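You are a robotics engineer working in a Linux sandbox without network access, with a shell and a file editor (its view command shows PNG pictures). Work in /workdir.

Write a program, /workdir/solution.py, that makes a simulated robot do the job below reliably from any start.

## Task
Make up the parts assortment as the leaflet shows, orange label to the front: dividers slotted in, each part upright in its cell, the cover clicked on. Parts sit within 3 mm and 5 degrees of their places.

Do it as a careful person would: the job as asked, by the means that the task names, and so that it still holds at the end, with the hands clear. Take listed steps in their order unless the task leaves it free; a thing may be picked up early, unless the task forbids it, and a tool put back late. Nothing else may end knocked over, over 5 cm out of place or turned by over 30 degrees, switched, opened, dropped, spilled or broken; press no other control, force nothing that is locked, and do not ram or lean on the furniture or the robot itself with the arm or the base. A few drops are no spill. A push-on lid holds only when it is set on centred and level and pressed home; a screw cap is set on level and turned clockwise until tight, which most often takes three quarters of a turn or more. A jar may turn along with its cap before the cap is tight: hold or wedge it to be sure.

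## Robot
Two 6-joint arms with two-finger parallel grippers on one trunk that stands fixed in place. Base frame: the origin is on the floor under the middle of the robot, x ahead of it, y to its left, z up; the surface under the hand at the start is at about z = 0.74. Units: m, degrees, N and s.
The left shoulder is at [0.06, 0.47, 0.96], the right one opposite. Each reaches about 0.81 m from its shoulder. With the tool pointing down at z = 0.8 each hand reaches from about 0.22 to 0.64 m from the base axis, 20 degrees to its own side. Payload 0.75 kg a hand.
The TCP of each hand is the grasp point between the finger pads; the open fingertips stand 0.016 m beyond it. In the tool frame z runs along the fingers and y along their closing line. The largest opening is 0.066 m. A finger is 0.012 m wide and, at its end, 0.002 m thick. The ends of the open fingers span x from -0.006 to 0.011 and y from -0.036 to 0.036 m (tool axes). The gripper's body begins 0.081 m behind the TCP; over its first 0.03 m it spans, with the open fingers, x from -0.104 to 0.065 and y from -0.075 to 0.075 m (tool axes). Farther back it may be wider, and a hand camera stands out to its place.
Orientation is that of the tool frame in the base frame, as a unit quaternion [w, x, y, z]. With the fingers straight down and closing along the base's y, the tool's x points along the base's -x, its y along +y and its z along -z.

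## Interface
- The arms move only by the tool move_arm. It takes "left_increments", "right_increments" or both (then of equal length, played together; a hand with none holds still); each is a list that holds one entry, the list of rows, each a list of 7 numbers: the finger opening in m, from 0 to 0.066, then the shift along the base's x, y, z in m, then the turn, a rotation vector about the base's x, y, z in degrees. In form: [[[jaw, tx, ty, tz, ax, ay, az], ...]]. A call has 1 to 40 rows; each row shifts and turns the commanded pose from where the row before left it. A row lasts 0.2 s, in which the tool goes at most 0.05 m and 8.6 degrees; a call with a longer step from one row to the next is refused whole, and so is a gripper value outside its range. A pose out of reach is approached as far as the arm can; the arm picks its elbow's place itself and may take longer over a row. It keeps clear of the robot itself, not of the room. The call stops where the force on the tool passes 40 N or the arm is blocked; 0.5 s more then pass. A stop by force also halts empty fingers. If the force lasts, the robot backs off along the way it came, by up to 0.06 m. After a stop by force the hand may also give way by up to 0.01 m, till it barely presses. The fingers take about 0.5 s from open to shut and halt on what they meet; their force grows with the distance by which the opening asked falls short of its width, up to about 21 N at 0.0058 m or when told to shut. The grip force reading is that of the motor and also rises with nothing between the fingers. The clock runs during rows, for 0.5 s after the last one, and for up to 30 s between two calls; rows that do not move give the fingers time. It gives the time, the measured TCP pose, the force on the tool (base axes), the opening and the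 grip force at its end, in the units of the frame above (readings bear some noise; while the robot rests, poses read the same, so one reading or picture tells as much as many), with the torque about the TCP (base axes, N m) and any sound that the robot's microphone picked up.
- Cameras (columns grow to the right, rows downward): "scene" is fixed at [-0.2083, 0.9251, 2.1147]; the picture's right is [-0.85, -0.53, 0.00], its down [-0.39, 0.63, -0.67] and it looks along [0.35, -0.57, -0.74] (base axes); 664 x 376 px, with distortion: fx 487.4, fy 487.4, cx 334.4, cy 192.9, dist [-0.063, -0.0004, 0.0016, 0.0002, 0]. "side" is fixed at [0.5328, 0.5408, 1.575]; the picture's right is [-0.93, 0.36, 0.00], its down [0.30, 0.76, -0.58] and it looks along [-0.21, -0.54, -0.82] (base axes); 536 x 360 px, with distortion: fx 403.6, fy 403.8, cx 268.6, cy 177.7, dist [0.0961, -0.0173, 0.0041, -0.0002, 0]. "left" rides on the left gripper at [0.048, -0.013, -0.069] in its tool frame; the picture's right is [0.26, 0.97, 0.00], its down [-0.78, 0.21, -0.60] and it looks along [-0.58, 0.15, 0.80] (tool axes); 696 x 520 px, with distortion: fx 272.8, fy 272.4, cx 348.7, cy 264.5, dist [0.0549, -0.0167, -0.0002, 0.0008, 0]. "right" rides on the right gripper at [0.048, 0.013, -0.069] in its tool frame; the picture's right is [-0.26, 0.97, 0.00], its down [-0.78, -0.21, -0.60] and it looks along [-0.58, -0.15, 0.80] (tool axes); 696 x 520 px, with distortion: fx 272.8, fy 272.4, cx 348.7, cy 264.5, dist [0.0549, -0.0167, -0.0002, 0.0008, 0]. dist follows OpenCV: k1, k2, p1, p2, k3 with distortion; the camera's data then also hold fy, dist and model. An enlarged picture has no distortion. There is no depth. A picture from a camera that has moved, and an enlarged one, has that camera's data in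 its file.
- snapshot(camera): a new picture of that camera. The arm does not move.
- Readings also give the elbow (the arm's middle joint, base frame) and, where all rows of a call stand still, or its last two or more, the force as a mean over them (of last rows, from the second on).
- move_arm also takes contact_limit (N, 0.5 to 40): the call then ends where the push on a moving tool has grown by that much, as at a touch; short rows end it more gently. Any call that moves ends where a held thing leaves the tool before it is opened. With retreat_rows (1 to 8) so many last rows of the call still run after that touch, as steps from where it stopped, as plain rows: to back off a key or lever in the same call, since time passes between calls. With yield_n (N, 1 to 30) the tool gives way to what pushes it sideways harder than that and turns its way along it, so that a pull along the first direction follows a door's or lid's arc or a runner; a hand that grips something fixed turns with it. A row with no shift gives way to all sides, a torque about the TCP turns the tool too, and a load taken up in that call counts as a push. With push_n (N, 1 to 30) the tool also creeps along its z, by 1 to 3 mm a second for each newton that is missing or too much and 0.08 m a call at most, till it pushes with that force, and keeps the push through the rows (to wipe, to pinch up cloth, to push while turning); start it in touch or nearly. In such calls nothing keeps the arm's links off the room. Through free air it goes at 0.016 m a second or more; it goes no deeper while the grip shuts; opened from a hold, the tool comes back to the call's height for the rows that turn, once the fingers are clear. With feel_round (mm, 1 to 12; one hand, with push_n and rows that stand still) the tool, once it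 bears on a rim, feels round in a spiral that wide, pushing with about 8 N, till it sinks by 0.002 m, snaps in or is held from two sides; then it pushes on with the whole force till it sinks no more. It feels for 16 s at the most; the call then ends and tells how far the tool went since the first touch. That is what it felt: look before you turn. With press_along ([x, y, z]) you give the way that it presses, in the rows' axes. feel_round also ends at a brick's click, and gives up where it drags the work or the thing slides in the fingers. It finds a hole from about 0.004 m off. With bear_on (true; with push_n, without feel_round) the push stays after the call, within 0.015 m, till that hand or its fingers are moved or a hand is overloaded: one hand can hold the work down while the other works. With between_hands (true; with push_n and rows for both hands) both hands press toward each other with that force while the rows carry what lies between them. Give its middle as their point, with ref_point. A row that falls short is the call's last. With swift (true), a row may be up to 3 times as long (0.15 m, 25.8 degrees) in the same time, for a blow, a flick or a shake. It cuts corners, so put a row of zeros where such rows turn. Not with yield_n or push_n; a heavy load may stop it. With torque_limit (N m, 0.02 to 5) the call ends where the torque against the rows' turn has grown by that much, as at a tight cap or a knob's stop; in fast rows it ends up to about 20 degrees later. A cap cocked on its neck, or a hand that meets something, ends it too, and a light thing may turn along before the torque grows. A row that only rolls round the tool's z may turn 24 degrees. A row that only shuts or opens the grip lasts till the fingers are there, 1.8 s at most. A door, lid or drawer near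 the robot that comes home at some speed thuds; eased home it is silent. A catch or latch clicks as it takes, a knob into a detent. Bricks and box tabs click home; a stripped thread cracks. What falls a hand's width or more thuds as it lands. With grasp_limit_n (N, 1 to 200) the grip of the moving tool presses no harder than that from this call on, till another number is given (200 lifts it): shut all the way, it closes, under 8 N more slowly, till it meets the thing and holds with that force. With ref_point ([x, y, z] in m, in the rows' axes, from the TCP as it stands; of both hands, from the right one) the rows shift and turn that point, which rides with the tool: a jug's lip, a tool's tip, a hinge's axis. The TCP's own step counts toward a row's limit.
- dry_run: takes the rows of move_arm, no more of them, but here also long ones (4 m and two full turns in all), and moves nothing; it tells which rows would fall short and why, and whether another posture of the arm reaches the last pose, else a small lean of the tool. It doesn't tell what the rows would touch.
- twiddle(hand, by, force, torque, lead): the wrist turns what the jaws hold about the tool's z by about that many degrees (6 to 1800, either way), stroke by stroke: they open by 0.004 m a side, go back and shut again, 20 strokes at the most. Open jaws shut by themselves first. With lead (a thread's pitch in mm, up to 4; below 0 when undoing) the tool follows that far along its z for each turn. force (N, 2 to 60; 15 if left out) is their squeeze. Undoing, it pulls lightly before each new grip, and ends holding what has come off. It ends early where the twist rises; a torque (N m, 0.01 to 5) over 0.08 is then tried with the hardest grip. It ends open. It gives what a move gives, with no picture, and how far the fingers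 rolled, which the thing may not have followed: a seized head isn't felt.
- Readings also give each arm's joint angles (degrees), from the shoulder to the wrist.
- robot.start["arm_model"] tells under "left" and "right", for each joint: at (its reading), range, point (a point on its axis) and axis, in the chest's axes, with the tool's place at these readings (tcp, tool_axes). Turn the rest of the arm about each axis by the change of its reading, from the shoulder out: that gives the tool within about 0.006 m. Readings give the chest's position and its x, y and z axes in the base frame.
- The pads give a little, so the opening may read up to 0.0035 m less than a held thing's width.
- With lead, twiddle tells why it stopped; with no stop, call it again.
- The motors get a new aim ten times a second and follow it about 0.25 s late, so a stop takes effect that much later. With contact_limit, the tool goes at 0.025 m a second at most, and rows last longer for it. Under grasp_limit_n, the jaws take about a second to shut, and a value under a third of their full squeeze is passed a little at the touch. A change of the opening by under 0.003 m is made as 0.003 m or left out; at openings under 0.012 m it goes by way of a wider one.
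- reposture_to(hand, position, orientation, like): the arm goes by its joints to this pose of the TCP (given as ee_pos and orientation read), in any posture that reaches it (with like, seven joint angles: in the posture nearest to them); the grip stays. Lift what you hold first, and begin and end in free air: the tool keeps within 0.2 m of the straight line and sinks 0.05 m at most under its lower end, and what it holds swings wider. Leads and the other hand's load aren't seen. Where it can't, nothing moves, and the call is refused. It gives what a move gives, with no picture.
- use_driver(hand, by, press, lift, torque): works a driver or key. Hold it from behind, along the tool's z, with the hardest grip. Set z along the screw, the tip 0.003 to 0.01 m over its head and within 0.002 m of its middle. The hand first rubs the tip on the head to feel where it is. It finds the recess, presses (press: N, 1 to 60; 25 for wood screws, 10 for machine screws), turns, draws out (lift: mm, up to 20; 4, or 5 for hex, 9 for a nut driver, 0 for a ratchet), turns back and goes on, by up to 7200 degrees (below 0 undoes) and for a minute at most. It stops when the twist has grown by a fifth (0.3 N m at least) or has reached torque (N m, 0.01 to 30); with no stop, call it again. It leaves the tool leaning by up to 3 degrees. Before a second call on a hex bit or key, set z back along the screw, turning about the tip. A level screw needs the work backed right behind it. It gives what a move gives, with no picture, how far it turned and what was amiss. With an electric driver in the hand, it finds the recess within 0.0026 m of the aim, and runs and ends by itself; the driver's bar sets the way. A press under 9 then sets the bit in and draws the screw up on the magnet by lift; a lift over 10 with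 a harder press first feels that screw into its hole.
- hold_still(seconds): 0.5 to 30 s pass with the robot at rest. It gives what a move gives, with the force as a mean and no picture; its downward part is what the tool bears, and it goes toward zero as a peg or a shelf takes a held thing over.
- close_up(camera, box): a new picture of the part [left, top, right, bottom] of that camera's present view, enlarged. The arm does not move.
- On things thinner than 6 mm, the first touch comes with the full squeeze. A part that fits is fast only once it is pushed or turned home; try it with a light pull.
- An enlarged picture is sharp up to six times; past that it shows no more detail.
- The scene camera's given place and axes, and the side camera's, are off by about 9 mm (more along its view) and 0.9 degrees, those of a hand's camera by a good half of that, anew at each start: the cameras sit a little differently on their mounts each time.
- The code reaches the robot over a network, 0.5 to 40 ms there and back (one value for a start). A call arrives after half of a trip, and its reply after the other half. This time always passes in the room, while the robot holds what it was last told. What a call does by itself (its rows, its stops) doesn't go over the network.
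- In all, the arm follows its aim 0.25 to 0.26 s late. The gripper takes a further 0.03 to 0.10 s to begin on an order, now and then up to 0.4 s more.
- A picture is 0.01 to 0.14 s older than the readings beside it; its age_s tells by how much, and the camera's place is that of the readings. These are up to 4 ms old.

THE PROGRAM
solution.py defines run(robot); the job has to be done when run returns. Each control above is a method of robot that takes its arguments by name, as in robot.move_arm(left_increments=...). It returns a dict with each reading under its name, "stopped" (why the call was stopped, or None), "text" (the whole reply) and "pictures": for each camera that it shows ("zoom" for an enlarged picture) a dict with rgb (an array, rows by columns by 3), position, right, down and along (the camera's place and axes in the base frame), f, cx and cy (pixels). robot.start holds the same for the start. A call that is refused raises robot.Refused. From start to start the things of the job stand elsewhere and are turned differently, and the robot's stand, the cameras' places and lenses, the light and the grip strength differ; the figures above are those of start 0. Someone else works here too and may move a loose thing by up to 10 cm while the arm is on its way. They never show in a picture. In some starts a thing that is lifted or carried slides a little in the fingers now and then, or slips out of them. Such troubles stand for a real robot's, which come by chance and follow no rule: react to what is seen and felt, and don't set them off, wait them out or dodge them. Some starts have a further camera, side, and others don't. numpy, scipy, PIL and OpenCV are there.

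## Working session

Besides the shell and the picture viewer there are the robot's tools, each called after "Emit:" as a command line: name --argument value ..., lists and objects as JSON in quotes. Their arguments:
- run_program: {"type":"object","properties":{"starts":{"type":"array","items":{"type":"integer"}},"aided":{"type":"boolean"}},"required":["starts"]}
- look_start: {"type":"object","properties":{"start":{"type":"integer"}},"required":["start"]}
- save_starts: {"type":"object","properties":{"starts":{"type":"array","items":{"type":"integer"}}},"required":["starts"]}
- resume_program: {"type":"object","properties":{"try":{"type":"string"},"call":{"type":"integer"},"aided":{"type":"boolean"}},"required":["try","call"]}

Start 0 reads:
time_s: 0.0
left_ee_pos: [0.2861, 0.046, 1.065]
left_orientation: [-0.005, 0.002, 1.0, 0.01]
left_contact_force: [0.4, -0.2, 1.0]
left_moment: [0.02, -0.03, 0.01]
left_grip_width: 0.0659
left_finger_force: 0.1
left_joint angles: [61.9, 27.9, 0.0, 49.2, 0.0, 104.3, 61.7]
left_elbow: [0.151, 0.3, 1.1969]
right_ee_pos: [0.3813, -0.2235, 0.9902]
right_orientation: [-0.009, -0.003, 1.0, -0.007]
right_contact_force: [-0.2, -1.5, 0.1]
right_moment: [0.04, -0.01, 0.01]
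right_grip_width: 0.0659
right_finger_force: 0.0
right_joint angles: [37.5, 10.7, 0.0, 89.7, 0.0, 80.9, 37.2]
right_elbow: [0.1511, -0.4011, 1.244]
chest position: [-0.0, 0.0002, 0.9599]
chest axes: [[1.0, 0.0004, 0.0], [-0.0004, 1.0, 0.0], [0.0, 0.0, 1.0]]
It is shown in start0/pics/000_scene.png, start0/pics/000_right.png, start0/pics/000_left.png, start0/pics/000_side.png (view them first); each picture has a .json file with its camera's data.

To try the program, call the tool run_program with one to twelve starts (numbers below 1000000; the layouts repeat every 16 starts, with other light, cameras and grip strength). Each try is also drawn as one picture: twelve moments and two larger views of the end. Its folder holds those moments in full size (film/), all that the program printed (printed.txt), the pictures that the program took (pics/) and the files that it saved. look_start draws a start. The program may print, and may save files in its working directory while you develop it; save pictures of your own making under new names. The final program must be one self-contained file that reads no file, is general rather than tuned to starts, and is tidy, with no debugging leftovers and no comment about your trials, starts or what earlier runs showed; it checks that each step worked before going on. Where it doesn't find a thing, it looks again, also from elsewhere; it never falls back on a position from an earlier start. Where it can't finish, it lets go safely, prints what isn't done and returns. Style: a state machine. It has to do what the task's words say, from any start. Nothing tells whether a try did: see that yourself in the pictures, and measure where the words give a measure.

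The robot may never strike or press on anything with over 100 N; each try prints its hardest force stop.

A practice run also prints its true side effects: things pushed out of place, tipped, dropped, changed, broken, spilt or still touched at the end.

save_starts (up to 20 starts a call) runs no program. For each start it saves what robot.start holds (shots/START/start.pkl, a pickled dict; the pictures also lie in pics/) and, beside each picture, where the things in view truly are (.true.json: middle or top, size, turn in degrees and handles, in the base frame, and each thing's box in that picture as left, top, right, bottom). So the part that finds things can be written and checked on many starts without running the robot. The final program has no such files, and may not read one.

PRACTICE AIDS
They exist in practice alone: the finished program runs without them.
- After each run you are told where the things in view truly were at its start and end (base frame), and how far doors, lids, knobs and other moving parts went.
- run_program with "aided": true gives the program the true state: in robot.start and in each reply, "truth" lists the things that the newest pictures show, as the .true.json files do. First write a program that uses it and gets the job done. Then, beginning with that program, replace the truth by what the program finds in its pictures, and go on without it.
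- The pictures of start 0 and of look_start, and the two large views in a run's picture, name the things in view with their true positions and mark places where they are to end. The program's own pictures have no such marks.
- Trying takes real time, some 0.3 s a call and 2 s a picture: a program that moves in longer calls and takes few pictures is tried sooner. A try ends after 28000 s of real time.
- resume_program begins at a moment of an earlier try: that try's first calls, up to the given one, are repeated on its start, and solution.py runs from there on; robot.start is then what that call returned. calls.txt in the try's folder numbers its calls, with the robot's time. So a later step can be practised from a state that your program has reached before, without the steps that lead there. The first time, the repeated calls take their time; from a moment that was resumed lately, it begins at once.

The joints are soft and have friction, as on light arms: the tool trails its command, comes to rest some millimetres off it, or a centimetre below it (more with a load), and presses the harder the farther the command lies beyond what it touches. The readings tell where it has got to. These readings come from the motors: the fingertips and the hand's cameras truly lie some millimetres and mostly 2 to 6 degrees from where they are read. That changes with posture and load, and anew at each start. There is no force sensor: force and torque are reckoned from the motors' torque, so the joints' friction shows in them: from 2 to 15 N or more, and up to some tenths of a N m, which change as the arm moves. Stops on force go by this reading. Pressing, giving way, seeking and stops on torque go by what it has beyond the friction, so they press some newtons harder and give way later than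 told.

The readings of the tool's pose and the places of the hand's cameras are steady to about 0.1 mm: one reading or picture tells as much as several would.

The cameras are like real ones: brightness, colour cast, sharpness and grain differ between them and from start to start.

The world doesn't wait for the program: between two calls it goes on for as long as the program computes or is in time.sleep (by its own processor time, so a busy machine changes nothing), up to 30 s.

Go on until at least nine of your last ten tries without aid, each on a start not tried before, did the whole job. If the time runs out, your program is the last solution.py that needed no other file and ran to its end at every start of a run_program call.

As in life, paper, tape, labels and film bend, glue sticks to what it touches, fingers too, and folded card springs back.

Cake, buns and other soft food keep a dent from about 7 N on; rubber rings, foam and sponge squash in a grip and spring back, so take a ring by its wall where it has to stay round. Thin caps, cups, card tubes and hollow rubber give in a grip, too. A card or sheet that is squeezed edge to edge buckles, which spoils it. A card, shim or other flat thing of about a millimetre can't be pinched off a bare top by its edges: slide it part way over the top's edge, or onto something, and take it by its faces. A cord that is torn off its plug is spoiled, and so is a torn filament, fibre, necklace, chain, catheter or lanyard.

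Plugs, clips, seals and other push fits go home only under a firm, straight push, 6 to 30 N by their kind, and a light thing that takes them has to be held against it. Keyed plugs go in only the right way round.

```bash
cd /workdir; ls -laR . | head -50; for f in start0/pics/*.json; do echo $f; cat $f; echo; done; nproc; free -g; python3 -V; python3 -c "import cv2, scipy, numpy; print(cv2.__version__, scipy.__version__, numpy.__version__)"; pip list 2>/dev/null
```

```text
.:
total 16
drwxr-xr-x  4 agent agent 4096 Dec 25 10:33 .
drwxr-xr-x 22 root  root  4096 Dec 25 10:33 ..
drwxr-xr-x  2 agent agent 4096 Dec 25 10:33 pics
drwxr-xr-x  3 agent agent 4096 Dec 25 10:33 start0

./pics:
total 8
drwxr-xr-x 2 agent agent 4096 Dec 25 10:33 .
drwxr-xr-x 4 agent agent 4096 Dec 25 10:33 ..

./start0:
total 12
drwxr-xr-x 3 agent agent 4096 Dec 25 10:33 .
drwxr-xr-x 4 agent agent 4096 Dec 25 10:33 ..
drwxr-xr-x 2 agent agent 4096 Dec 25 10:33 pics

./start0/pics:
total 1644
drwxr-xr-x 2 agent agent   4096 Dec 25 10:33 .
drwxr-xr-x 3 agent agent   4096 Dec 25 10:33 ..
-rw-r--r-- 1 agent agent    275 Jan  1  1970 000_left.json
-rw-r--r-- 1 agent agent 526128 Jan  1  1970 000_left.png
-rw-r--r-- 1 agent agent    279 Jan  1  1970 000_right.json
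-rw-r--r-- 1 agent agent 430923 Jan  1  1970 000_right.png
-rw-r--r-- 1 agent agent    277 Jan  1  1970 000_scene.json
-rw-r--r-- 1 agent agent 384196 Jan  1  1970 000_scene.png
-rw-r--r-- 1 agent agent    276 Jan  1  1970 000_side.json
-rw-r--r-- 1 agent agent 307868 Jan  1  1970 000_side.png
start0/pics/000_left.json
{"position": [0.2379, 0.0317, 1.1344], "right": [-0.2529, 0.9672, 0.022], "down": [0.7823, 0.1911, 0.5928], "along": [0.5692, 0.1672, -0.805], "f": 272.8, "cx": 348.7, "cy": 264.5, "fy": 272.4, "dist": [0.0549, -0.0167, -0.0002, 0.0008, 0], "model": "radial", "age_s": 0.042}
start0/pics/000_right.json
{"position": [0.3355, -0.2102, 1.0598], "right": [0.2505, 0.968, -0.0163], "down": [0.7864, -0.1935, 0.5866], "along": [0.5646, -0.1598, -0.8097], "f": 272.8, "cx": 348.7, "cy": 264.5, "fy": 272.4, "dist": [0.0549, -0.0167, -0.0002, 0.0008, 0], "model": "radial", "age_s": 0.029}
start0/pics/000_scene.json
{"position": [-0.2083, 0.9251, 2.1147], "right": [-0.8511, -0.525, 0.0], "down": [-0.3906, 0.6333, -0.6681], "along": [0.3507, -0.5686, -0.7441], "f": 487.4, "cx": 334.4, "cy": 192.9, "fy": 487.4, "dist": [-0.063, -0.0004, 0.0016, 0.0002, 0], "model": "radial", "age_s": 0.105}
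start0/pics/000_side.json
{"position": [0.5328, 0.5408, 1.575], "right": [-0.9323, 0.3618, 0.0], "down": [0.2957, 0.7619, -0.5763], "along": [-0.2085, -0.5372, -0.8173], "f": 403.6, "cx": 268.6, "cy": 177.7, "fy": 403.8, "dist": [0.0961, -0.0173, 0.0041, -0.0002, 0], "model": "radial", "age_s": 0.099}
2
               total        used        free      shared  buff/cache   available
Mem:               3           0           3           0           0           3
Swap:              0           0           0
Python 3.13.15
4.12.0 1.16.1 2.3.5
```

View /workdir/start0/pics/000_scene.png

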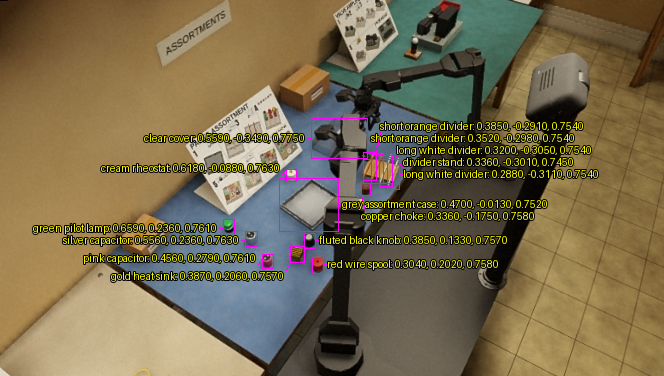

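View /workdir/start0/pics/000_right.png

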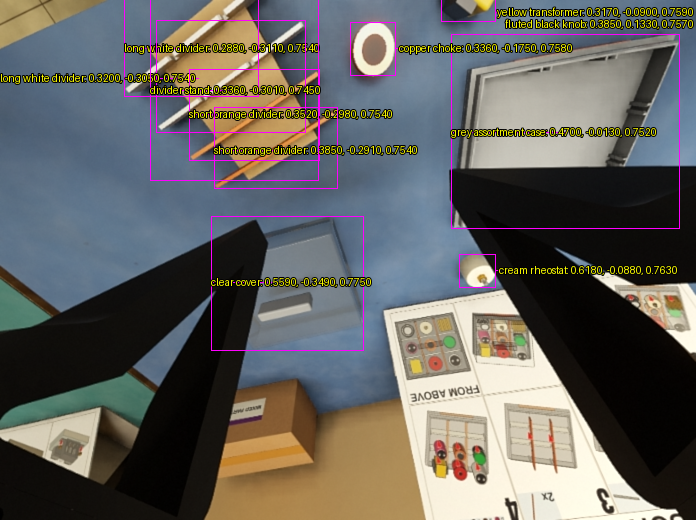

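View /workdir/start0/pics/000_left.png

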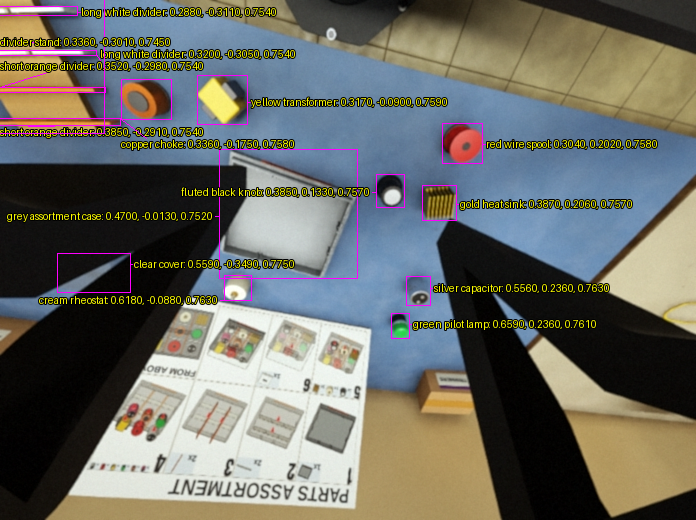

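View /workdir/start0/pics/000_side.png

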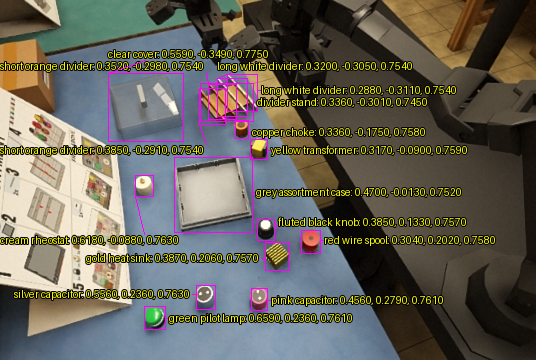

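Emit:
save_starts --starts '[0,1,2,3,4,5,6,7,8,9,10,11,12,13,14,15]'

```text
shots/0: start.pkl, pics/000_scene.true.json, pics/000_right.true.json, pics/000_left.true.json, pics/000_side.true.json
shots/1: start.pkl, pics/000_scene.true.json, pics/000_right.true.json, pics/000_left.true.json, pics/000_side.true.json
shots/2: start.pkl, pics/000_scene.true.json, pics/000_right.true.json, pics/000_left.true.json, pics/000_side.true.json
shots/3: start.pkl, pics/000_scene.true.json, pics/000_right.true.json, pics/000_left.true.json, pics/000_side.true.json
shots/4: start.pkl, pics/000_scene.true.json, pics/000_right.true.json, pics/000_left.true.json, pics/000_side.true.json
shots/5: start.pkl, pics/000_scene.true.json, pics/000_right.true.json, pics/000_left.true.json, pics/000_side.true.json
shots/6: start.pkl, pics/000_scene.true.json, pics/000_right.true.json, pics/000_left.true.json, pics/000_side.true.json
shots/7: start.pkl, pics/000_scene.true.json, pics/000_right.true.json, pics/000_left.true.json, pics/000_side.true.json
shots/8: start.pkl, pics/000_scene.true.json, pics/000_right.true.json, pics/000_left.true.json, pics/000_side.true.json
shots/9: start.pkl, pics/000_scene.true.json, pics/000_right.true.json, pics/000_left.true.json, pics/000_side.true.json
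shots/10: start.pkl, pics/000_scene.true.json, pics/000_right.true.json, pics/000_left.true.json, pics/000_side.true.json
shots/11: start.pkl, pics/000_scene.true.json, pics/000_right.true.json, pics/000_left.true.json, pics/000_side.true.json
shots/12: start.pkl, pics/000_scene.true.json, pics/000_right.true.json, pics/000_left.true.json, pics/000_side.true.json
shots/13: start.pkl, pics/000_scene.true.json, pics/000_right.true.json, pics/000_left.true.json, pics/000_side.true.json
shots/14: start.pkl, pics/000_scene.true.json, pics/000_right.true.json, pics/000_left.true.json, pics/000_side.true.json
shots/15: start.pkl, pics/000_scene.true.json, pics/000_right.true.json, pics/000_left.true.json, pics/000_side.true.json
```

Emit:
look_start --start 1

```text
time_s: 0.0
left_ee_pos: [0.2767, 0.0863, 1.0745]
left_orientation: [-0.006, 0.002, 1.0, 0.01]
left_contact_force: [0.6, 0.0, 1.1]
left_moment: [0.01, 0.01, 0.01]
left_grip_width: 0.066
left_finger_force: 0.1
left_joint angles: [60.5, 17.9, 0.0, 63.0, 0.1, 100.4, 60.3]
left_elbow: [0.133, 0.34, 1.2269]
right_ee_pos: [0.317, -0.1553, 1.0532]
right_orientation: [-0.007, -0.003, 1.0, -0.007]
right_contact_force: [-0.4, 0.1, -0.2]
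right_moment: [0.01, 0.03, 0.02]
right_grip_width: 0.066
right_finger_force: 0.0
right_joint angles: [50.7, 10.0, 0.0, 78.5, 0.1, 92.7, 50.4]
right_elbow: [0.1301, -0.3838, 1.2451]
chest position: [0.0001, 0.0002, 0.9601]
chest axes: [[1.0, 0.0, 0.0], [0.0, 1.0, 0.0], [0.0, 0.0, 1.0]]
pictures: runs/002_start1/pics/000_scene.png, runs/002_start1/pics/000_right.png, runs/002_start1/pics/000_left.png, runs/002_start1/pics/000_side.png
```

```bash
cd /workdir; ls shots/0 shots/0/pics; cat shots/0/pics/000_scene.true.json; echo; python3 -c "
import pickle
d=pickle.load(open('shots/0/start.pkl','rb'))
for k,v in d.items():
    if k=='pictures':
        for c,p in v.items(): print(c,{a:(b if a!='rgb' else b.shape) for a,b in p.items()})
    else: print(k,v)
"
```

```text
shots/0:
pics
start.pkl

shots/0/pics:
000_left.json
000_left.png
000_left.true.json
000_right.json
000_right.png
000_right.true.json
000_scene.json
000_scene.png
000_scene.true.json
000_side.json
000_side.png
000_side.true.json
{"time_s": 0.0, "things": [{"name": "grey assortment case", "centre": [0.47, -0.013, 0.752], "size": [0.177, 0.165, 0.024], "yaw": -99.0, "tilt": 0, "foot_top_z": [0.74, 0.764], "box": [279, 178, 338, 231]}, {"name": "long white divider", "centre": [0.288, -0.311, 0.754], "size": [0.161, 0.003, 0.02], "yaw": -78.0, "tilt": 0, "foot_top_z": [0.744, 0.764], "box": [387, 157, 399, 189]}, {"name": "long white divider", "centre": [0.32, -0.305, 0.754], "size": [0.161, 0.003, 0.02], "yaw": -78.0, "tilt": 0, "foot_top_z": [0.744, 0.764], "box": [379, 155, 392, 186]}, {"name": "short orange divider", "centre": [0.352, -0.298, 0.754], "size": [0.149, 0.003, 0.02], "yaw": -78.0, "tilt": 0, "foot_top_z": [0.744, 0.764], "box": [371, 154, 383, 183]}, {"name": "short orange divider", "centre": [0.385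, -0.291, 0.754], "size": [0.149, 0.003, 0.02], "yaw": -78.0, "tilt": 0, "foot_top_z": [0.744, 0.764], "box": [363, 152, 376, 180]}, {"name": "silver capacitor", "centre": [0.556, 0.236, 0.763], "size": [0.035, 0.035, 0.047], "yaw": -10.0, "tilt": 0, "foot_top_z": [0.74, 0.787], "box": [245, 231, 257, 246]}, {"name": "red wire spool", "centre": [0.304, 0.202, 0.758], "size": [0.038, 0.038, 0.036], "yaw": -180.0, "tilt": 0, "foot_top_z": [0.74, 0.776], "box": [312, 257, 323, 273]}, {"name": "yellow transformer", "centre": [0.317, -0.09, 0.759], "size": [0.041, 0.036, 0.037], "yaw": 137.0, "tilt": 0, "foot_top_z": [0.74, 0.777]}, {"name": "green pilot lamp", "centre": [0.659, 0.236, 0.761], "size": [0.034, 0.034, 0.043], "yaw": -3.0, "tilt": 0, "foot_top_z": [0.74, 0.783], "box": [223, 219, 234, 233]}, {"name": "copper choke", "centre": [0.336, -0.175, 0.758], "size": [0.035, 0.035, 0.036], "yaw": -39.0, "tilt": 0, "foot_top_z": [0.74, 0.776], "box": [361, 183, 370, 195]}, {"name": "pink capacitor", "centre": [0.456, 0.279, 0.761], "size": [0.033, 0.033, 0.042], "yaw": 85.0, "tilt": 0, "foot_top_z": [0.74, 0.782], "box": [262, 254, 273, 268]}, {"name": "gold heat sink", "centre": [0.387, 0.206, 0.757], "size": [0.036, 0.036, 0.035], "yaw": 107.0, "tilt": 0, "foot_top_z": [0.74, 0.775], "box": [290, 246, 304, 262]}, {"name": "cream rheostat", "centre": [0.618, -0.088, 0.763], "size": [0.038, 0.038, 0.046], "yaw": -10.0, "tilt": 0, "foot_top_z": [0.74, 0.786], "box": [286, 169, 296, 181]}, {"name": "fluted black knob", "centre": [0.385, 0.133, 0.757], "size": [0.04, 0.04, 0.034], "yaw": 127.0, "tilt": 0, "foot_top_z": [0.74, 0.774], "box": [304, 233, 315, 248]}, {"name": "clear cover", "centre": [0.559, -0.349, 0.775], "size": [0.175, 0.163, 0.071], "yaw": -92.0, "tilt": 0,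 "foot_top_z": [0.74, 0.811], "box": [311, 118, 367, 158]}, {"name": "divider stand", "centre": [0.336, -0.301, 0.745], "size": [0.09, 0.124, 0.011], "yaw": -78.0, "tilt": 0, "foot_top_z": [0.74, 0.751], "box": [363, 159, 399, 183]}]}
stopped None
text time_s: 0.0
left_ee_pos: [0.2861, 0.046, 1.065]
left_orientation: [-0.005, 0.002, 1.0, 0.01]
left_contact_force: [0.4, -0.2, 1.0]
left_moment: [0.02, -0.03, 0.01]
left_grip_width: 0.0659
left_finger_force: 0.1
left_joint angles: [61.9, 27.9, 0.0, 49.2, 0.0, 104.3, 61.7]
left_elbow: [0.151, 0.3, 1.1969]
right_ee_pos: [0.3813, -0.2235, 0.9902]
right_orientation: [-0.009, -0.003, 1.0, -0.007]
right_contact_force: [-0.2, -1.5, 0.1]
right_moment: [0.04, -0.01, 0.01]
right_grip_width: 0.0659
right_finger_force: 0.0
right_joint angles: [37.5, 10.7, 0.0, 89.7, 0.0, 80.9, 37.2]
right_elbow: [0.1511, -0.4011, 1.244]
chest position: [-0.0, 0.0002, 0.9599]
chest axes: [[1.0, 0.0004, 0.0], [-0.0004, 1.0, 0.0], [0.0, 0.0, 1.0]]
time_s 0.0
left_ee_pos [0.2861, 0.046, 1.065]
left_orientation [-0.005, 0.002, 1.0, 0.01]
left_contact_force [0.4, -0.2, 1.0]
left_moment [0.02, -0.03, 0.01]
left_grip_width 0.0659
left_finger_force 0.1
left_joint angles [61.9, 27.9, 0.0, 49.2, 0.0, 104.3, 61.7]
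left_elbow [0.151, 0.3, 1.1969]
right_ee_pos [0.3813, -0.2235, 0.9902]
right_orientation [-0.009, -0.003, 1.0, -0.007]
right_contact_force [-0.2, -1.5, 0.1]
right_moment [0.04, -0.01, 0.01]
right_grip_width 0.0659
right_finger_force 0.0
right_joint angles [37.5, 10.7, 0.0, 89.7, 0.0, 80.9, 37.2]
right_elbow [0.1511, -0.4011, 1.244]
chest position [-0.0, 0.0002, 0.9599]
chest axes [[1.0, 0.0004, 0.0], [-0.0004, 1.0, 0.0], [0.0, 0.0, 1.0]]
scene {'position': array([-0.2083,  0.9251,  2.1147]), 'right': array([-0.8511, -0.525 ,  0.    ]), 'down': array([-0.3906,  0.6333, -0.6681]), 'along': array([ 0.3507, -0.5686, -0.7441]), 'f': 487.4, 'cx': 334.4, 'cy': 192.9, 'fy': 487.4, 'dist': array([-0.063 , -0.0004,  0.0016,  0.0002,  0.    ]), 'model': 'radial', 'age_s': 0.105, 'rgb': (376, 664, 3)}
right {'position': array([ 0.3355, -0.2102,  1.0598]), 'right': array([ 0.2505,  0.968 , -0.0163]), 'down': array([ 0.7864, -0.1935,  0.5866]), 'along': array([ 0.5646, -0.1598, -0.8097]), 'f': 272.8, 'cx': 348.7, 'cy': 264.5, 'fy': 272.4, 'dist': array([ 0.0549, -0.0167, -0.0002,  0.0008,  0.    ]), 'model': 'radial', 'age_s': 0.029, 'rgb': (520, 696, 3)}
left {'position': array([0.2379, 0.0317, 1.1344]), 'right': array([-0.2529,  0.9672,  0.022 ]), 'down': array([0.7823, 0.1911, 0.5928]), 'along': array([ 0.5692,  0.1672, -0.805 ]), 'f': 272.8, 'cx': 348.7, 'cy': 264.5, 'fy': 272.4, 'dist': array([ 0.0549, -0.0167, -0.0002,  0.0008,  0.    ]), 'model': 'radial', 'age_s': 0.042, 'rgb': (520, 696, 3)}
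side {'position': array([0.5328, 0.5408, 1.575 ]), 'right': array([-0.9323,  0.3618,  0.    ]), 'down': array([ 0.2957,  0.7619, -0.5763]), 'along': array([-0.2085, -0.5372, -0.8173]), 'f': 403.6, 'cx': 268.6, 'cy': 177.7, 'fy': 403.8, 'dist': array([ 0.0961, -0.0173,  0.0041, -0.0002,  0.    ]), 'model': 'radial', 'age_s': 0.099, 'rgb': (360, 536, 3)}
arm_model {'left': {'at': [61.95, 27.87, 0.0, 49.15, 0.05, 104.27, 61.67], 'range': [[-175.0, 175.0], [-104.0, 70.0], [0.0, 0.0], [2.0, 178.0], [-175.0, 175.0], [-105.0, 126.0], [-175.0, 175.0]], 'point': [[0.06, 0.47, -0.048], [0.06, 0.47, 0.0], [0.06, 0.47, 0.0], [0.1507, 0.2998, 0.2374], [0.2424, 0.1278, 0.2823], [0.2882, 0.0418, 0.3047], [0.287, 0.0438, 0.2]], 'axis': [[0.0, 0.0, -1.0], [0.8825, 0.4703, 0.0], [0.0, 0.0, 0.0], [0.8825, 0.4703, 0.0], [-0.4583, 0.86, -0.2245], [0.8826, 0.4702, -0.0008], [0.0113, -0.0195, 0.9997]], 'slides': [False, False, False, False, False, False, False], 'tcp': [0.286, 0.0457, 0.105], 'tool_axes': [[-0.9999, 0.0041, 0.0106], [0.0043, 0.9998, 0.0195], [-0.0105, 0.0195, -0.9998]]}, 'right': {'at': [37.48, 10.67, 0.0, 89.66, 0.0, 80.93, 37.18], 'range': [[-175.0, 175.0], [-104.0, 70.0], [0.0, 0.0], [2.0, 178.0], [-175.0, 175.0], [-105.0, 126.0], [-175.0, 175.0]], 'point': [[0.06, -0.47, -0.0481], [0.06, -0.47, 0.0], [0.06, -0.47, 0.0], [0.1505, -0.4006, 0.2838], [0.3066, -0.2809, 0.2479], [0.3847, -0.221, 0.23], [0.3829, -0.2224, 0.1253]], 'axis': [[0.0, 0.0, 1.0], [-0.6085, 0.7935, 0.0], [0.0, 0.0, 0.0], [-0.6085, 0.7935, 0.0], [0.7807, 0.5987, -0.1793], [-0.6085, 0.7935, 0.0], [-0.0174, -0.0134, -0.9998]], 'slides': [False, False, False, False, False, False, False], 'tcp': [0.3813, -0.2237, 0.0303], 'tool_axes': [[-0.9999, -0.0044, 0.0167], [-0.0046, 0.9999, -0.0133], [-0.0166, -0.0134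, -0.9998]]}}
```

View /workdir/runs/002_start1/pics/000_scene.png

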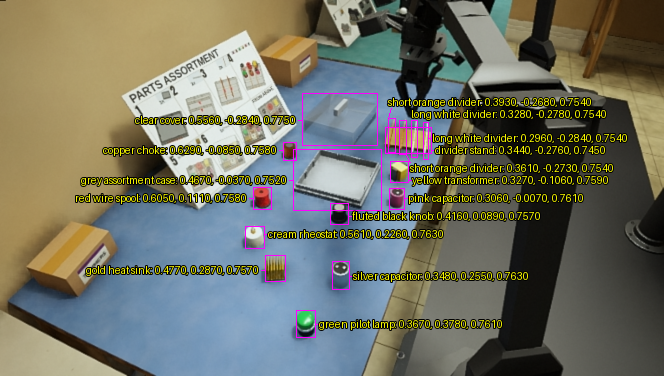

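```bash
cd /workdir; cat > tab.py <<'E'
import json,glob,pickle
for s in range(16):
    T={}
    for f in glob.glob(f'shots/{s}/pics/*.true.json'):
        for t in json.load(open(f))['things']:
            T[(t['name'],tuple(t['centre']))]=t
    d=pickle.load(open(f'shots/{s}/start.pkl','rb'))
    print('---',s,list(d['pictures']),d['left_ee_pos'],d['right_ee_pos'],d['chest position'], [ (round(p['f']),p['rgb'].shape[:2]) for p in d['pictures'].values()])
    for k in sorted(T):
        t=T[k]; print('   %-22s'%t['name'],t['centre'],t['size'],t['yaw'],t['foot_top_z'],{a:b for a,b in t.items() if a not in('name','centre','size','yaw','foot_top_z','box','tilt')})
E
python3 tab.py | head -150
```

```text
--- 0 ['scene', 'right', 'left', 'side'] [0.2861, 0.046, 1.065] [0.3813, -0.2235, 0.9902] [-0.0, 0.0002, 0.9599] [(487, (376, 664)), (273, (520, 696)), (273, (520, 696)), (404, (360, 536))]
   clear cover            [0.559, -0.349, 0.775] [0.175, 0.163, 0.071] -92.0 [0.74, 0.811] {}
   copper choke           [0.336, -0.175, 0.758] [0.035, 0.035, 0.036] -39.0 [0.74, 0.776] {}
   cream rheostat         [0.618, -0.088, 0.763] [0.038, 0.038, 0.046] -10.0 [0.74, 0.786] {}
   divider stand          [0.336, -0.301, 0.745] [0.09, 0.124, 0.011] -78.0 [0.74, 0.751] {}
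   fluted black knob      [0.385, 0.133, 0.757] [0.04, 0.04, 0.034] 127.0 [0.74, 0.774] {}
   gold heat sink         [0.387, 0.206, 0.757] [0.036, 0.036, 0.035] 107.0 [0.74, 0.775] {}
   green pilot lamp       [0.659, 0.236, 0.761] [0.034, 0.034, 0.043] -3.0 [0.74, 0.783] {}
   grey assortment case   [0.47, -0.013, 0.752] [0.177, 0.165, 0.024] -99.0 [0.74, 0.764] {}
   long white divider     [0.288, -0.311, 0.754] [0.161, 0.003, 0.02] -78.0 [0.744, 0.764] {}
   long white divider     [0.32, -0.305, 0.754] [0.161, 0.003, 0.02] -78.0 [0.744, 0.764] {}
   pink capacitor         [0.456, 0.279, 0.761] [0.033, 0.033, 0.042] 85.0 [0.74, 0.782] {}
   red wire spool         [0.304, 0.202, 0.758] [0.038, 0.038, 0.036] -180.0 [0.74, 0.776] {}
   short orange divider   [0.352, -0.298, 0.754] [0.149, 0.003, 0.02] -78.0 [0.744, 0.764] {}
   short orange divider   [0.385, -0.291, 0.754] [0.149, 0.003, 0.02] -78.0 [0.744, 0.764] {}
   silver capacitor       [0.556, 0.236, 0.763] [0.035, 0.035, 0.047] -10.0 [0.74, 0.787] {}
   yellow transformer     [0.317, -0.09, 0.759] [0.041, 0.036, 0.037] 137.0 [0.74, 0.777] {}
--- 1 ['scene', 'right', 'left', 'side'] [0.2767, 0.0863, 1.0745] [0.317, -0.1553, 1.0532] [0.0001, 0.0002, 0.9601] [(418, (376, 664)), (273, (520, 696)), (273, (520, 696)), (478, (360, 536))]
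   clear cover            [0.556, -0.284, 0.775] [0.175, 0.163, 0.071] -95.0 [0.74, 0.811] {}
   copper choke           [0.629, -0.085, 0.758] [0.035, 0.035, 0.036] -46.0 [0.74, 0.776] {}
   cream rheostat         [0.561, 0.226, 0.763] [0.038, 0.038, 0.046] 34.0 [0.74, 0.786] {}
   divider stand          [0.344, -0.276, 0.745] [0.09, 0.124, 0.011] -81.0 [0.74, 0.751] {}
   fluted black knob      [0.416, 0.089, 0.757] [0.04, 0.04, 0.034] 96.0 [0.74, 0.774] {}
   gold heat sink         [0.477, 0.287, 0.757] [0.036, 0.036, 0.035] 28.0 [0.74, 0.775] {}
   green pilot lamp       [0.367, 0.378, 0.761] [0.034, 0.034, 0.043] -42.0 [0.74, 0.783] {}
   grey assortment case   [0.467, -0.037, 0.752] [0.177, 0.165, 0.024] 1.0 [0.74, 0.764] {}
   long white divider     [0.296, -0.284, 0.754] [0.161, 0.003, 0.02] -81.0 [0.744, 0.764] {}
   long white divider     [0.328, -0.278, 0.754] [0.161, 0.003, 0.02] -81.0 [0.744, 0.764] {}
   pink capacitor         [0.306, -0.007, 0.761] [0.033, 0.033, 0.042] 106.0 [0.74, 0.782] {}
   red wire spool         [0.605, 0.111, 0.758] [0.038, 0.038, 0.036] -112.0 [0.74, 0.776] {}
   short orange divider   [0.361, -0.273, 0.754] [0.149, 0.003, 0.02] -81.0 [0.744, 0.764] {}
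   short orange divider   [0.393, -0.268, 0.754] [0.149, 0.003, 0.02] -81.0 [0.744, 0.764] {}
   silver capacitor       [0.348, 0.255, 0.763] [0.035, 0.035, 0.047] 11.0 [0.74, 0.787] {}
   yellow transformer     [0.327, -0.106, 0.759] [0.041, 0.036, 0.037] 63.0 [0.74, 0.777] {}
--- 2 ['scene', 'right', 'left', 'side'] [0.3342, 0.1153, 1.0263] [0.3303, -0.125, 1.0552] [0.0, 0.0001, 0.96] [(464, (376, 664)), (273, (520, 696)), (273, (520, 696)), (478, (360, 536))]
   clear cover            [0.489, -0.305, 0.775] [0.175, 0.163, 0.071] -85.0 [0.74, 0.811] {}
   copper choke           [0.457, 0.147, 0.758] [0.035, 0.035, 0.036] -130.0 [0.74, 0.776] {}
   cream rheostat         [0.256, 0.297, 0.763] [0.038, 0.038, 0.046] -168.0 [0.74, 0.786] {}
   divider stand          [0.318, -0.298, 0.745] [0.09, 0.124, 0.011] -95.0 [0.74, 0.751] {}
   fluted black knob      [0.642, 0.346, 0.757] [0.04, 0.04, 0.034] 173.0 [0.74, 0.774] {}
   gold heat sink         [0.359, 0.156, 0.757] [0.036, 0.036, 0.035] -141.0 [0.74, 0.775] {}
   green pilot lamp       [0.625, 0.244, 0.761] [0.034, 0.034, 0.043] -10.0 [0.74, 0.783] {}
   grey assortment case   [0.361, -0.029, 0.752] [0.177, 0.165, 0.024] 115.0 [0.74, 0.764] {}
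   long white divider     [0.269, -0.294, 0.754] [0.161, 0.003, 0.02] -95.0 [0.744, 0.764] {}
   long white divider     [0.302, -0.297, 0.754] [0.161, 0.003, 0.02] -95.0 [0.744, 0.764] {}
   pink capacitor         [0.503, 0.229, 0.761] [0.033, 0.033, 0.042] 27.0 [0.74, 0.782] {}
   red wire spool         [0.572, -0.032, 0.758] [0.038, 0.038, 0.036] 74.0 [0.74, 0.776] {}
   short orange divider   [0.335, -0.299, 0.754] [0.149, 0.003, 0.02] -95.0 [0.744, 0.764] {}
   short orange divider   [0.367, -0.302, 0.754] [0.149, 0.003, 0.02] -95.0 [0.744, 0.764] {}
   silver capacitor       [0.48, 0.301, 0.763] [0.035, 0.035, 0.047] 156.0 [0.74, 0.787] {}
   yellow transformer     [0.267, 0.154, 0.759] [0.041, 0.036, 0.037] -143.0 [0.74, 0.777] {}
--- 3 ['scene', 'right', 'left', 'side'] [0.3363, 0.1094, 0.9999] [0.3339, -0.1131, 1.0214] [-0.0, -0.0001, 0.96] [(446, (376, 664)), (273, (520, 696)), (273, (520, 696)), (478, (360, 536))]
   clear cover            [0.531, -0.252, 0.775] [0.175, 0.163, 0.071] -96.0 [0.74, 0.811] {}
   copper choke           [0.513, 0.205, 0.758] [0.035, 0.035, 0.036] 143.0 [0.74, 0.776] {}
   cream rheostat         [0.349, 0.131, 0.763] [0.038, 0.038, 0.046] -31.0 [0.74, 0.786] {}
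   divider stand          [0.338, -0.264, 0.745] [0.09, 0.124, 0.011] -76.0 [0.74, 0.751] {}
   fluted black knob      [0.588, 0.101, 0.757] [0.04, 0.04, 0.034] -110.0 [0.74, 0.774] {}
   gold heat sink         [0.243, 0.169, 0.757] [0.036, 0.036, 0.035] -65.0 [0.74, 0.775] {}
   green pilot lamp       [0.328, 0.25, 0.761] [0.034, 0.034, 0.043] 145.0 [0.74, 0.783] {}
   grey assortment case   [0.421, -0.034, 0.752] [0.177, 0.165, 0.024] -95.0 [0.74, 0.764] {}
   long white divider     [0.29, -0.276, 0.754] [0.161, 0.003, 0.02] -76.0 [0.744, 0.764] {}
   long white divider     [0.322, -0.268, 0.754] [0.161, 0.003, 0.02] -76.0 [0.744, 0.764] {}
   pink capacitor         [0.596, 0.298, 0.761] [0.033, 0.033, 0.042] 21.0 [0.74, 0.782] {}
   red wire spool         [0.578, -0.032, 0.758] [0.038, 0.038, 0.036] -172.0 [0.74, 0.776] {}
   short orange divider   [0.354, -0.26, 0.754] [0.149, 0.003, 0.02] -76.0 [0.744, 0.764] {}
   short orange divider   [0.386, -0.252, 0.754] [0.149, 0.003, 0.02] -76.0 [0.744, 0.764] {}
   silver capacitor       [0.381, 0.392, 0.763] [0.035, 0.035, 0.047] 3.0 [0.74, 0.787] {}
   yellow transformer     [0.488, 0.132, 0.759] [0.041, 0.036, 0.037] 91.0 [0.74, 0.777] {}
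--- 4 ['scene', 'right', 'left', 'side'] [0.3303, 0.1259, 0.9844] [0.3487, -0.2309, 1.0586] [-0.0, 0.0002, 0.9601] [(487, (376, 664)), (273, (520, 696)), (273, (520, 696)), (412, (360, 536))]
   clear cover            [0.546, -0.336, 0.775] [0.175, 0.163, 0.071] -90.0 [0.74, 0.811] {}
   copper choke           [0.305, -0.145, 0.758] [0.035, 0.035, 0.036] 133.0 [0.74, 0.776] {}
   cream rheostat         [0.492, 0.297, 0.763] [0.038, 0.038, 0.046] 97.0 [0.74, 0.786] {}
   divider stand          [0.376, -0.295, 0.745] [0.09, 0.124, 0.011] -105.0 [0.74, 0.751] {}
   fluted black knob      [0.374, 0.135, 0.757] [0.04, 0.04, 0.034] -171.0 [0.74, 0.774] {}
   gold heat sink         [0.378, 0.272, 0.757] [0.036, 0.036, 0.035] -98.0 [0.74, 0.775] {}
   green pilot lamp       [0.376, 0.381, 0.761] [0.034, 0.034, 0.043] 96.0 [0.74, 0.783] {}
   grey assortment case   [0.561, -0.028, 0.752] [0.177, 0.165, 0.024] -95.0 [0.74, 0.764] {}
   long white divider     [0.329, -0.282, 0.754] [0.161, 0.003, 0.02] -105.0 [0.744, 0.764] {}
   long white divider     [0.361, -0.291, 0.754] [0.161, 0.003, 0.02] -105.0 [0.744, 0.764] {}
   pink capacitor         [0.517, 0.128, 0.761] [0.033, 0.033, 0.042] -72.0 [0.74, 0.782] {}
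   red wire spool         [0.423, -0.055, 0.758] [0.038, 0.038, 0.036] -176.0 [0.74, 0.776] {}
   short orange divider   [0.392, -0.3, 0.754] [0.149, 0.003, 0.02] -105.0 [0.744, 0.764] {}
   short orange divider   [0.424, -0.308, 0.754] [0.149, 0.003, 0.02] -105.0 [0.744, 0.764] {}
   silver capacitor       [0.341, 0.046, 0.763] [0.035, 0.035, 0.047] 165.0 [0.74, 0.787] {}
   yellow transformer     [0.455, 0.188, 0.759] [0.041, 0.036, 0.037] 171.0 [0.74, 0.777] {}
--- 5 ['scene', 'right', 'left', 'side'] [0.4364, 0.4115, 0.9767] [0.2837, -0.0487, 1.0708] [0.0, -0.0, 0.9599] [(487, (376, 664)), (273, (520, 696)), (273, (520, 696)), (337, (360, 536))]
   clear cover            [0.552, -0.26, 0.775] [0.175, 0.163, 0.071] -107.0 [0.74, 0.811] {}
   copper choke           [0.326, 0.366, 0.758] [0.035, 0.035, 0.036] 58.0 [0.74, 0.776] {}
   cream rheostat         [0.716, 0.27, 0.763] [0.038, 0.038, 0.046] 128.0 [0.74, 0.786] {}
   divider stand          [0.333, -0.174, 0.745] [0.09, 0.124, 0.011] -97.0 [0.74, 0.751] {}
   fluted black knob      [0.624, 0.168, 0.757] [0.04, 0.04, 0.034] 150.0 [0.74, 0.774] {}
   gold heat sink         [0.61, 0.379, 0.757] [0.036, 0.036, 0.035] 67.0 [0.74, 0.775] {}
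   green pilot lamp       [0.387, 0.429, 0.761] [0.034, 0.034, 0.043] 176.0 [0.74, 0.783] {}
   grey assortment case   [0.508, 0.025, 0.752] [0.177, 0.165, 0.024] -95.0 [0.74, 0.764] {}
   long white divider     [0.284, -0.168, 0.754] [0.161, 0.003, 0.02] -97.0 [0.744, 0.764] {}
   long white divider     [0.317, -0.172, 0.754] [0.161, 0.003, 0.02] -97.0 [0.744, 0.764] {}
   pink capacitor         [0.375, 0.071, 0.761] [0.033, 0.033, 0.042] 74.0 [0.74, 0.782] {}
   red wire spool         [0.295, 0.284, 0.758] [0.038, 0.038, 0.036] -126.0 [0.74, 0.776] {}
   short orange divider   [0.35, -0.176, 0.754] [0.149, 0.003, 0.02] -97.0 [0.744, 0.764] {}
   short orange divider   [0.382, -0.18, 0.754] [0.149, 0.003, 0.02] -97.0 [0.744, 0.764] {}
   silver capacitor       [0.319, 0.053, 0.763] [0.035, 0.035, 0.047] -175.0 [0.74, 0.787] {}
   yellow transformer     [0.334, 0.166, 0.759] [0.041, 0.036, 0.037] 21.0 [0.74, 0.777] {}
--- 6 ['scene', 'right', 'left', 'side'] [0.3421, 0.0894, 1.021] [0.381, -0.2523, 1.0694] [0.0, 0.0001, 0.96] [(406, (376, 664)), (273, (520, 696)), (273, (520, 696)), (333, (360, 536))]
   clear cover            [0.547, -0.358, 0.775] [0.175, 0.163, 0.071] -92.0 [0.74, 0.811] {}
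   copper choke           [0.491, 0.304, 0.758] [0.035, 0.035, 0.036] 120.0 [0.74, 0.776] {}
   cream rheostat         [0.3, 0.033, 0.763] [0.038, 0.038, 0.046] 134.0 [0.74, 0.786] {}
   divider stand          [0.365, -0.365, 0.745] [0.09, 0.124, 0.011] -83.0 [0.74, 0.751] {}
   fluted black knob      [0.57, 0.153, 0.757] [0.04, 0.04, 0.034] 97.0 [0.74, 0.774] {}
   gold heat sink         [0.727, 0.202, 0.757] [0.036, 0.036, 0.035] 114.0 [0.74, 0.775] {}
   green pilot lamp       [0.31, 0.255, 0.761] [0.034, 0.034, 0.043] -24.0 [0.74, 0.783] {}
   grey assortment case   [0.403, -0.131, 0.752] [0.177, 0.165, 0.024] 62.0 [0.74, 0.764] {}
   long white divider     [0.316, -0.371, 0.754] [0.161, 0.003, 0.02] -83.0 [0.744, 0.764] {}
   long white divider     [0.348, -0.367, 0.754] [0.161, 0.003, 0.02] -83.0 [0.744, 0.764] {}
   pink capacitor         [0.328, 0.184, 0.761] [0.033, 0.033, 0.042] -167.0 [0.74, 0.782] {}
   red wire spool         [0.592, -0.189, 0.758] [0.038, 0.038, 0.036] -115.0 [0.74, 0.776] {}
   short orange divider   [0.381, -0.362, 0.754] [0.149, 0.003, 0.02] -83.0 [0.744, 0.764] {}
   short orange divider   [0.414, -0.358, 0.754] [0.149, 0.003, 0.02] -83.0 [0.744, 0.764] {}
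   silver capacitor       [0.564, 0.003, 0.763] [0.035, 0.035, 0.047] 92.0 [0.74, 0.787] {}
   yellow transformer     [0.569, -0.079, 0.759] [0.041, 0.036, 0.037] -98.0 [0.74, 0.777] {}
--- 7 ['scene', 'right', 'left', 'side'] [0.4035, 0.2605, 1.0396] [0.3427, -0.0797, 1.0263] [0.0, -0.0, 0.9601] [(487, (376, 664)), (273, (520, 696)), (273, (520, 696)), (314, (360, 536))]
   clear cover            [0.639, -0.249, 0.775] [0.175, 0.163, 0.071] -156.0 [0.74, 0.811] {}
   copper choke           [0.393, -0.084, 0.758] [0.035, 0.035, 0.036] -32.0 [0.74, 0.776] {}
   cream rheostat         [0.386, 0.236, 0.763] [0.038, 0.038, 0.046] 43.0 [0.74, 0.786] {}
   divider stand          [0.44, -0.22, 0.745] [0.09, 0.124, 0.011] -86.0 [0.74, 0.751] {}
   fluted black knob      [0.648, 0.393, 0.757] [0.04, 0.04, 0.034] -162.0 [0.74, 0.774] {}
   gold heat sink         [0.399, 0.364, 0.757] [0.036, 0.036, 0.035] 89.0 [0.74, 0.775] {}
   green pilot lamp       [0.505, 0.286, 0.761] [0.034, 0.034, 0.043] 154.0 [0.74, 0.783] {}
   grey assortment case   [0.545, 0.047, 0.752] [0.177, 0.165, 0.024] -90.0 [0.74, 0.764] {}
   long white divider     [0.391, -0.224, 0.754] [0.161, 0.003, 0.02] -86.0 [0.744, 0.764] {}
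   long white divider     [0.423, -0.222, 0.754] [0.161, 0.003, 0.02] -86.0 [0.744, 0.764] {}
   pink capacitor         [0.348, 0.077, 0.761] [0.033, 0.033, 0.042] -39.0 [0.74, 0.782] {}
   red wire spool         [0.533, 0.354, 0.758] [0.038, 0.038, 0.036] 142.0 [0.74, 0.776] {}
   short orange divider   [0.456, -0.219, 0.754] [0.149, 0.003, 0.02] -86.0 [0.744, 0.764] {}
   short orange divider   [0.489, -0.217, 0.754] [0.149, 0.003, 0.02] -86.0 [0.744, 0.764] {}
   silver capacitor       [0.745, 0.364, 0.763] [0.035, 0.035, 0.047] -167.0 [0.74, 0.787] {}
   yellow transformer     [0.568, 0.195, 0.759] [0.041, 0.036, 0.037] 143.0 [0.74, 0.777] {}
--- 8 ['scene', 'right', 'left', 'side'] [0.309, 0.1736, 1.0668] [0.3341, -0.1114, 0.9891] [0.0, -0.0, 0.9599] [(419, (376, 664)), (273, (520, 696)), (273, (520, 696)), (478, (360, 536))]
   clear cover            [0.542, -0.229, 0.775] [0.175, 0.163, 0.071] -84.0 [0.74, 0.811] {}
   copper choke           [0.601, 0.156, 0.758] [0.035, 0.035, 0.036] 102.0 [0.74, 0.776] {}
   cream rheostat         [0.605, 0.344, 0.763] [0.038, 0.038, 0.046] 144.0 [0.74, 0.786] {}
   divider stand          [0.354, -0.222, 0.745] [0.09, 0.124, 0.011] -60.0 [0.74, 0.751] {}
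   fluted black knob      [0.571, -0.012, 0.757] [0.04, 0.04, 0.034] 88.0 [0.74, 0.774] {}
   gold heat sink         [0.398, 0.299, 0.757] [0.036, 0.036, 0.035] -146.0 [0.74, 0.775] {}
   green pilot lamp       [0.328, 0.466, 0.761] [0.034, 0.034, 0.043] 52.0 [0.74, 0.783] {}
   grey assortment case   [0.408, 0.044, 0.752] [0.177, 0.165, 0.024] -164.0 [0.74, 0.764] {}
   long white divider     [0.311, -0.247, 0.754] [0.161, 0.003, 0.02] -60.0 [0.744, 0.764] {}
   long white divider     [0.339, -0.23, 0.754] [0.161, 0.003, 0.02] -60.0 [0.744, 0.764] {}
   pink capacitor         [0.567, 0.238, 0.761] [0.033, 0.033, 0.042] 104.0 [0.74, 0.782] {}
   red wire spool         [0.562, 0.084, 0.758] [0.038, 0.038, 0.036] -51.0 [0.74, 0.776] {}
   short orange divider   [0.368, -0.214, 0.754] [0.149, 0.003, 0.02] -60.0 [0.744, 0.764] {}Traceback (most recent call last):
  File "/workdir/tab.py", line 10, in <module>
    t=T[k]; print('   %-22s'%t['name'],t['centre'],t['size'],t['yaw'],t['foot_top_z'],{a:b for a,b in t.items() if a not in('name','centre','size','yaw','foot_top_z','box','tilt')})
            ~~~~~^^^^^^^^^^^^^^^^^^^^^^^^^^^^^^^^^^^^^^^^^^^^^^^^^^^^^^^^^^^^^^^^^^^^^^^^^^^^^^^^^^^^^^^^^^^^^^^^^^^^^^^^^^^^^^^^^^^^^^^^^^^^^^^^^^^^^^^^^^^^^^^^^^^^^^^^^^^^^^^^^^^^
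BrokenPipeError: [Errno 32] Broken pipe
```

```bash
cd /workdir; mkdir -p my; python3 -c "
import pickle,cv2,numpy as np
ims=[]
for s in range(16):
    d=pickle.load(open(f'shots/{s}/start.pkl','rb'))
    im=cv2.resize(d['pictures']['scene']['rgb'][:,:,::-1],(664,376))
    cv2.putText(im,str(s),(5,25),0,0.9,(0,255,255),2)
    ims.append(im)
for k in range(2):
    cv2.imwrite(f'my/scenes{k}.png',np.vstack([np.hstack(ims[8*k+2*i:8*k+2*i+2]) for i in range(4)]))
"
```

```text
(no output)
```

```bash
cd /workdir; python3 tab.py | grep -E "^---|case|cover|stand" | cut -c1-150 | tail -36; python3 tab.py | awk '{print $1,$2,$3}' | grep -v -- --- | sed 's/\[.*//' | sort | uniq -c
```

```text
--- 7 ['scene', 'right', 'left', 'side'] [0.4035, 0.2605, 1.0396] [0.3427, -0.0797, 1.0263] [0.0, -0.0, 0.9601] [(487, (376, 664)), (273, (520, 696)),
   clear cover            [0.639, -0.249, 0.775] [0.175, 0.163, 0.071] -156.0 [0.74, 0.811] {}
   divider stand          [0.44, -0.22, 0.745] [0.09, 0.124, 0.011] -86.0 [0.74, 0.751] {}
   grey assortment case   [0.545, 0.047, 0.752] [0.177, 0.165, 0.024] -90.0 [0.74, 0.764] {}
--- 8 ['scene', 'right', 'left', 'side'] [0.309, 0.1736, 1.0668] [0.3341, -0.1114, 0.9891] [0.0, -0.0, 0.9599] [(419, (376, 664)), (273, (520, 696)), 
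   clear cover            [0.542, -0.229, 0.775] [0.175, 0.163, 0.071] -84.0 [0.74, 0.811] {}
   divider stand          [0.354, -0.222, 0.745] [0.09, 0.124, 0.011] -60.0 [0.74, 0.751] {}
   grey assortment case   [0.408, 0.044, 0.752] [0.177, 0.165, 0.024] -164.0 [0.74, 0.764] {}
--- 9 ['scene', 'right', 'left', 'side'] [0.4058, 0.252, 0.9852] [0.3394, -0.0921, 0.9963] [-0.0001, 0.0, 0.96] [(487, (376, 664)), (273, (520, 696)),
   clear cover            [0.562, -0.33, 0.775] [0.175, 0.163, 0.071] -89.0 [0.74, 0.811] {}
   divider stand          [0.368, -0.326, 0.745] [0.09, 0.124, 0.011] -63.0 [0.74, 0.751] {}
   grey assortment case   [0.536, -0.085, 0.752] [0.177, 0.165, 0.024] 104.0 [0.74, 0.764] {}
--- 10 ['scene', 'right', 'left', 'side'] [0.3568, 0.2177, 1.0301] [0.3324, -0.1188, 1.0028] [-0.0001, -0.0, 0.9601] [(474, (376, 664)), (273, (520, 6
   clear cover            [0.538, -0.313, 0.775] [0.175, 0.163, 0.071] -89.0 [0.74, 0.811] {}
   divider stand          [0.368, -0.334, 0.745] [0.09, 0.124, 0.011] -73.0 [0.74, 0.751] {}
   grey assortment case   [0.45, -0.103, 0.752] [0.177, 0.165, 0.024] -86.0 [0.74, 0.764] {}
--- 11 ['scene', 'right', 'left', 'side'] [0.3631, 0.2913, 0.9933] [0.2745, -0.0895, 1.0568] [-0.0001, 0.0, 0.96] [(363, (376, 664)), (273, (520, 696)
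   clear cover            [0.588, -0.25, 0.775] [0.175, 0.163, 0.071] -75.0 [0.74, 0.811] {}
   divider stand          [0.376, -0.214, 0.745] [0.09, 0.124, 0.011] -61.0 [0.74, 0.751] {}
   grey assortment case   [0.475, 0.03, 0.752] [0.177, 0.165, 0.024] -90.0 [0.74, 0.764] {}
--- 12 ['scene', 'right', 'left', 'side'] [0.4519, 0.2578, 0.9741] [0.2694, -0.1052, 1.0653] [0.0001, -0.0, 0.96] [(453, (376, 664)), (273, (520, 696)
   clear cover            [0.576, -0.308, 0.775] [0.175, 0.163, 0.071] -88.0 [0.74, 0.811] {}
   divider stand          [0.345, -0.316, 0.745] [0.09, 0.124, 0.011] -102.0 [0.74, 0.751] {}
   grey assortment case   [0.5, -0.097, 0.752] [0.177, 0.165, 0.024] -169.0 [0.74, 0.764] {}
--- 13 ['scene', 'right', 'left', 'side'] [0.3506, 0.2274, 1.0338] [0.3332, -0.1152, 0.9984] [0.0002, -0.0002, 0.96] [(475, (376, 664)), (273, (520, 6
   clear cover            [0.543, -0.35, 0.775] [0.175, 0.163, 0.071] -1.0 [0.74, 0.811] {}
   divider stand          [0.357, -0.286, 0.745] [0.09, 0.124, 0.011] -102.0 [0.74, 0.751] {}
   grey assortment case   [0.43, -0.055, 0.752] [0.177, 0.165, 0.024] -136.0 [0.74, 0.764] {}
--- 14 ['scene', 'right', 'left', 'side'] [0.3606, 0.2577, 1.032] [0.3425, -0.0806, 0.9777] [0.0001, -0.0, 0.9601] [(344, (376, 664)), (273, (520, 696
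   clear cover            [0.575, -0.218, 0.775] [0.175, 0.163, 0.071] -88.0 [0.74, 0.811] {}
   divider stand          [0.373, -0.199, 0.745] [0.09, 0.124, 0.011] -95.0 [0.74, 0.751] {}
   grey assortment case   [0.471, 0.081, 0.752] [0.177, 0.165, 0.024] 180.0 [0.74, 0.764] {}
--- 15 ['scene', 'right', 'left', 'side'] [0.3624, 0.667, 0.9597] [0.3023, -0.183, 1.0742] [-0.0, 0.0002, 0.9601] [(362, (376, 664)), (273, (520, 696)
   clear cover            [0.581, -0.384, 0.775] [0.175, 0.163, 0.071] -81.0 [0.74, 0.811] {}
   divider stand          [0.38, -0.407, 0.745] [0.09, 0.124, 0.011] -76.0 [0.74, 0.751] {}
   grey assortment case   [0.448, -0.135, 0.752] [0.177, 0.165, 0.024] -170.0 [0.74, 0.764] {}
     16 clear cover 
     16 copper choke 
     16 cream rheostat 
     16 divider stand 
     16 fluted black knob
     16 gold heat sink
     16 green pilot lamp
     16 grey assortment case
     32 long white divider
     16 pink capacitor 
     16 red wire spool
     32 short orange divider
     16 silver capacitor 
     16 yellow transformer 
```

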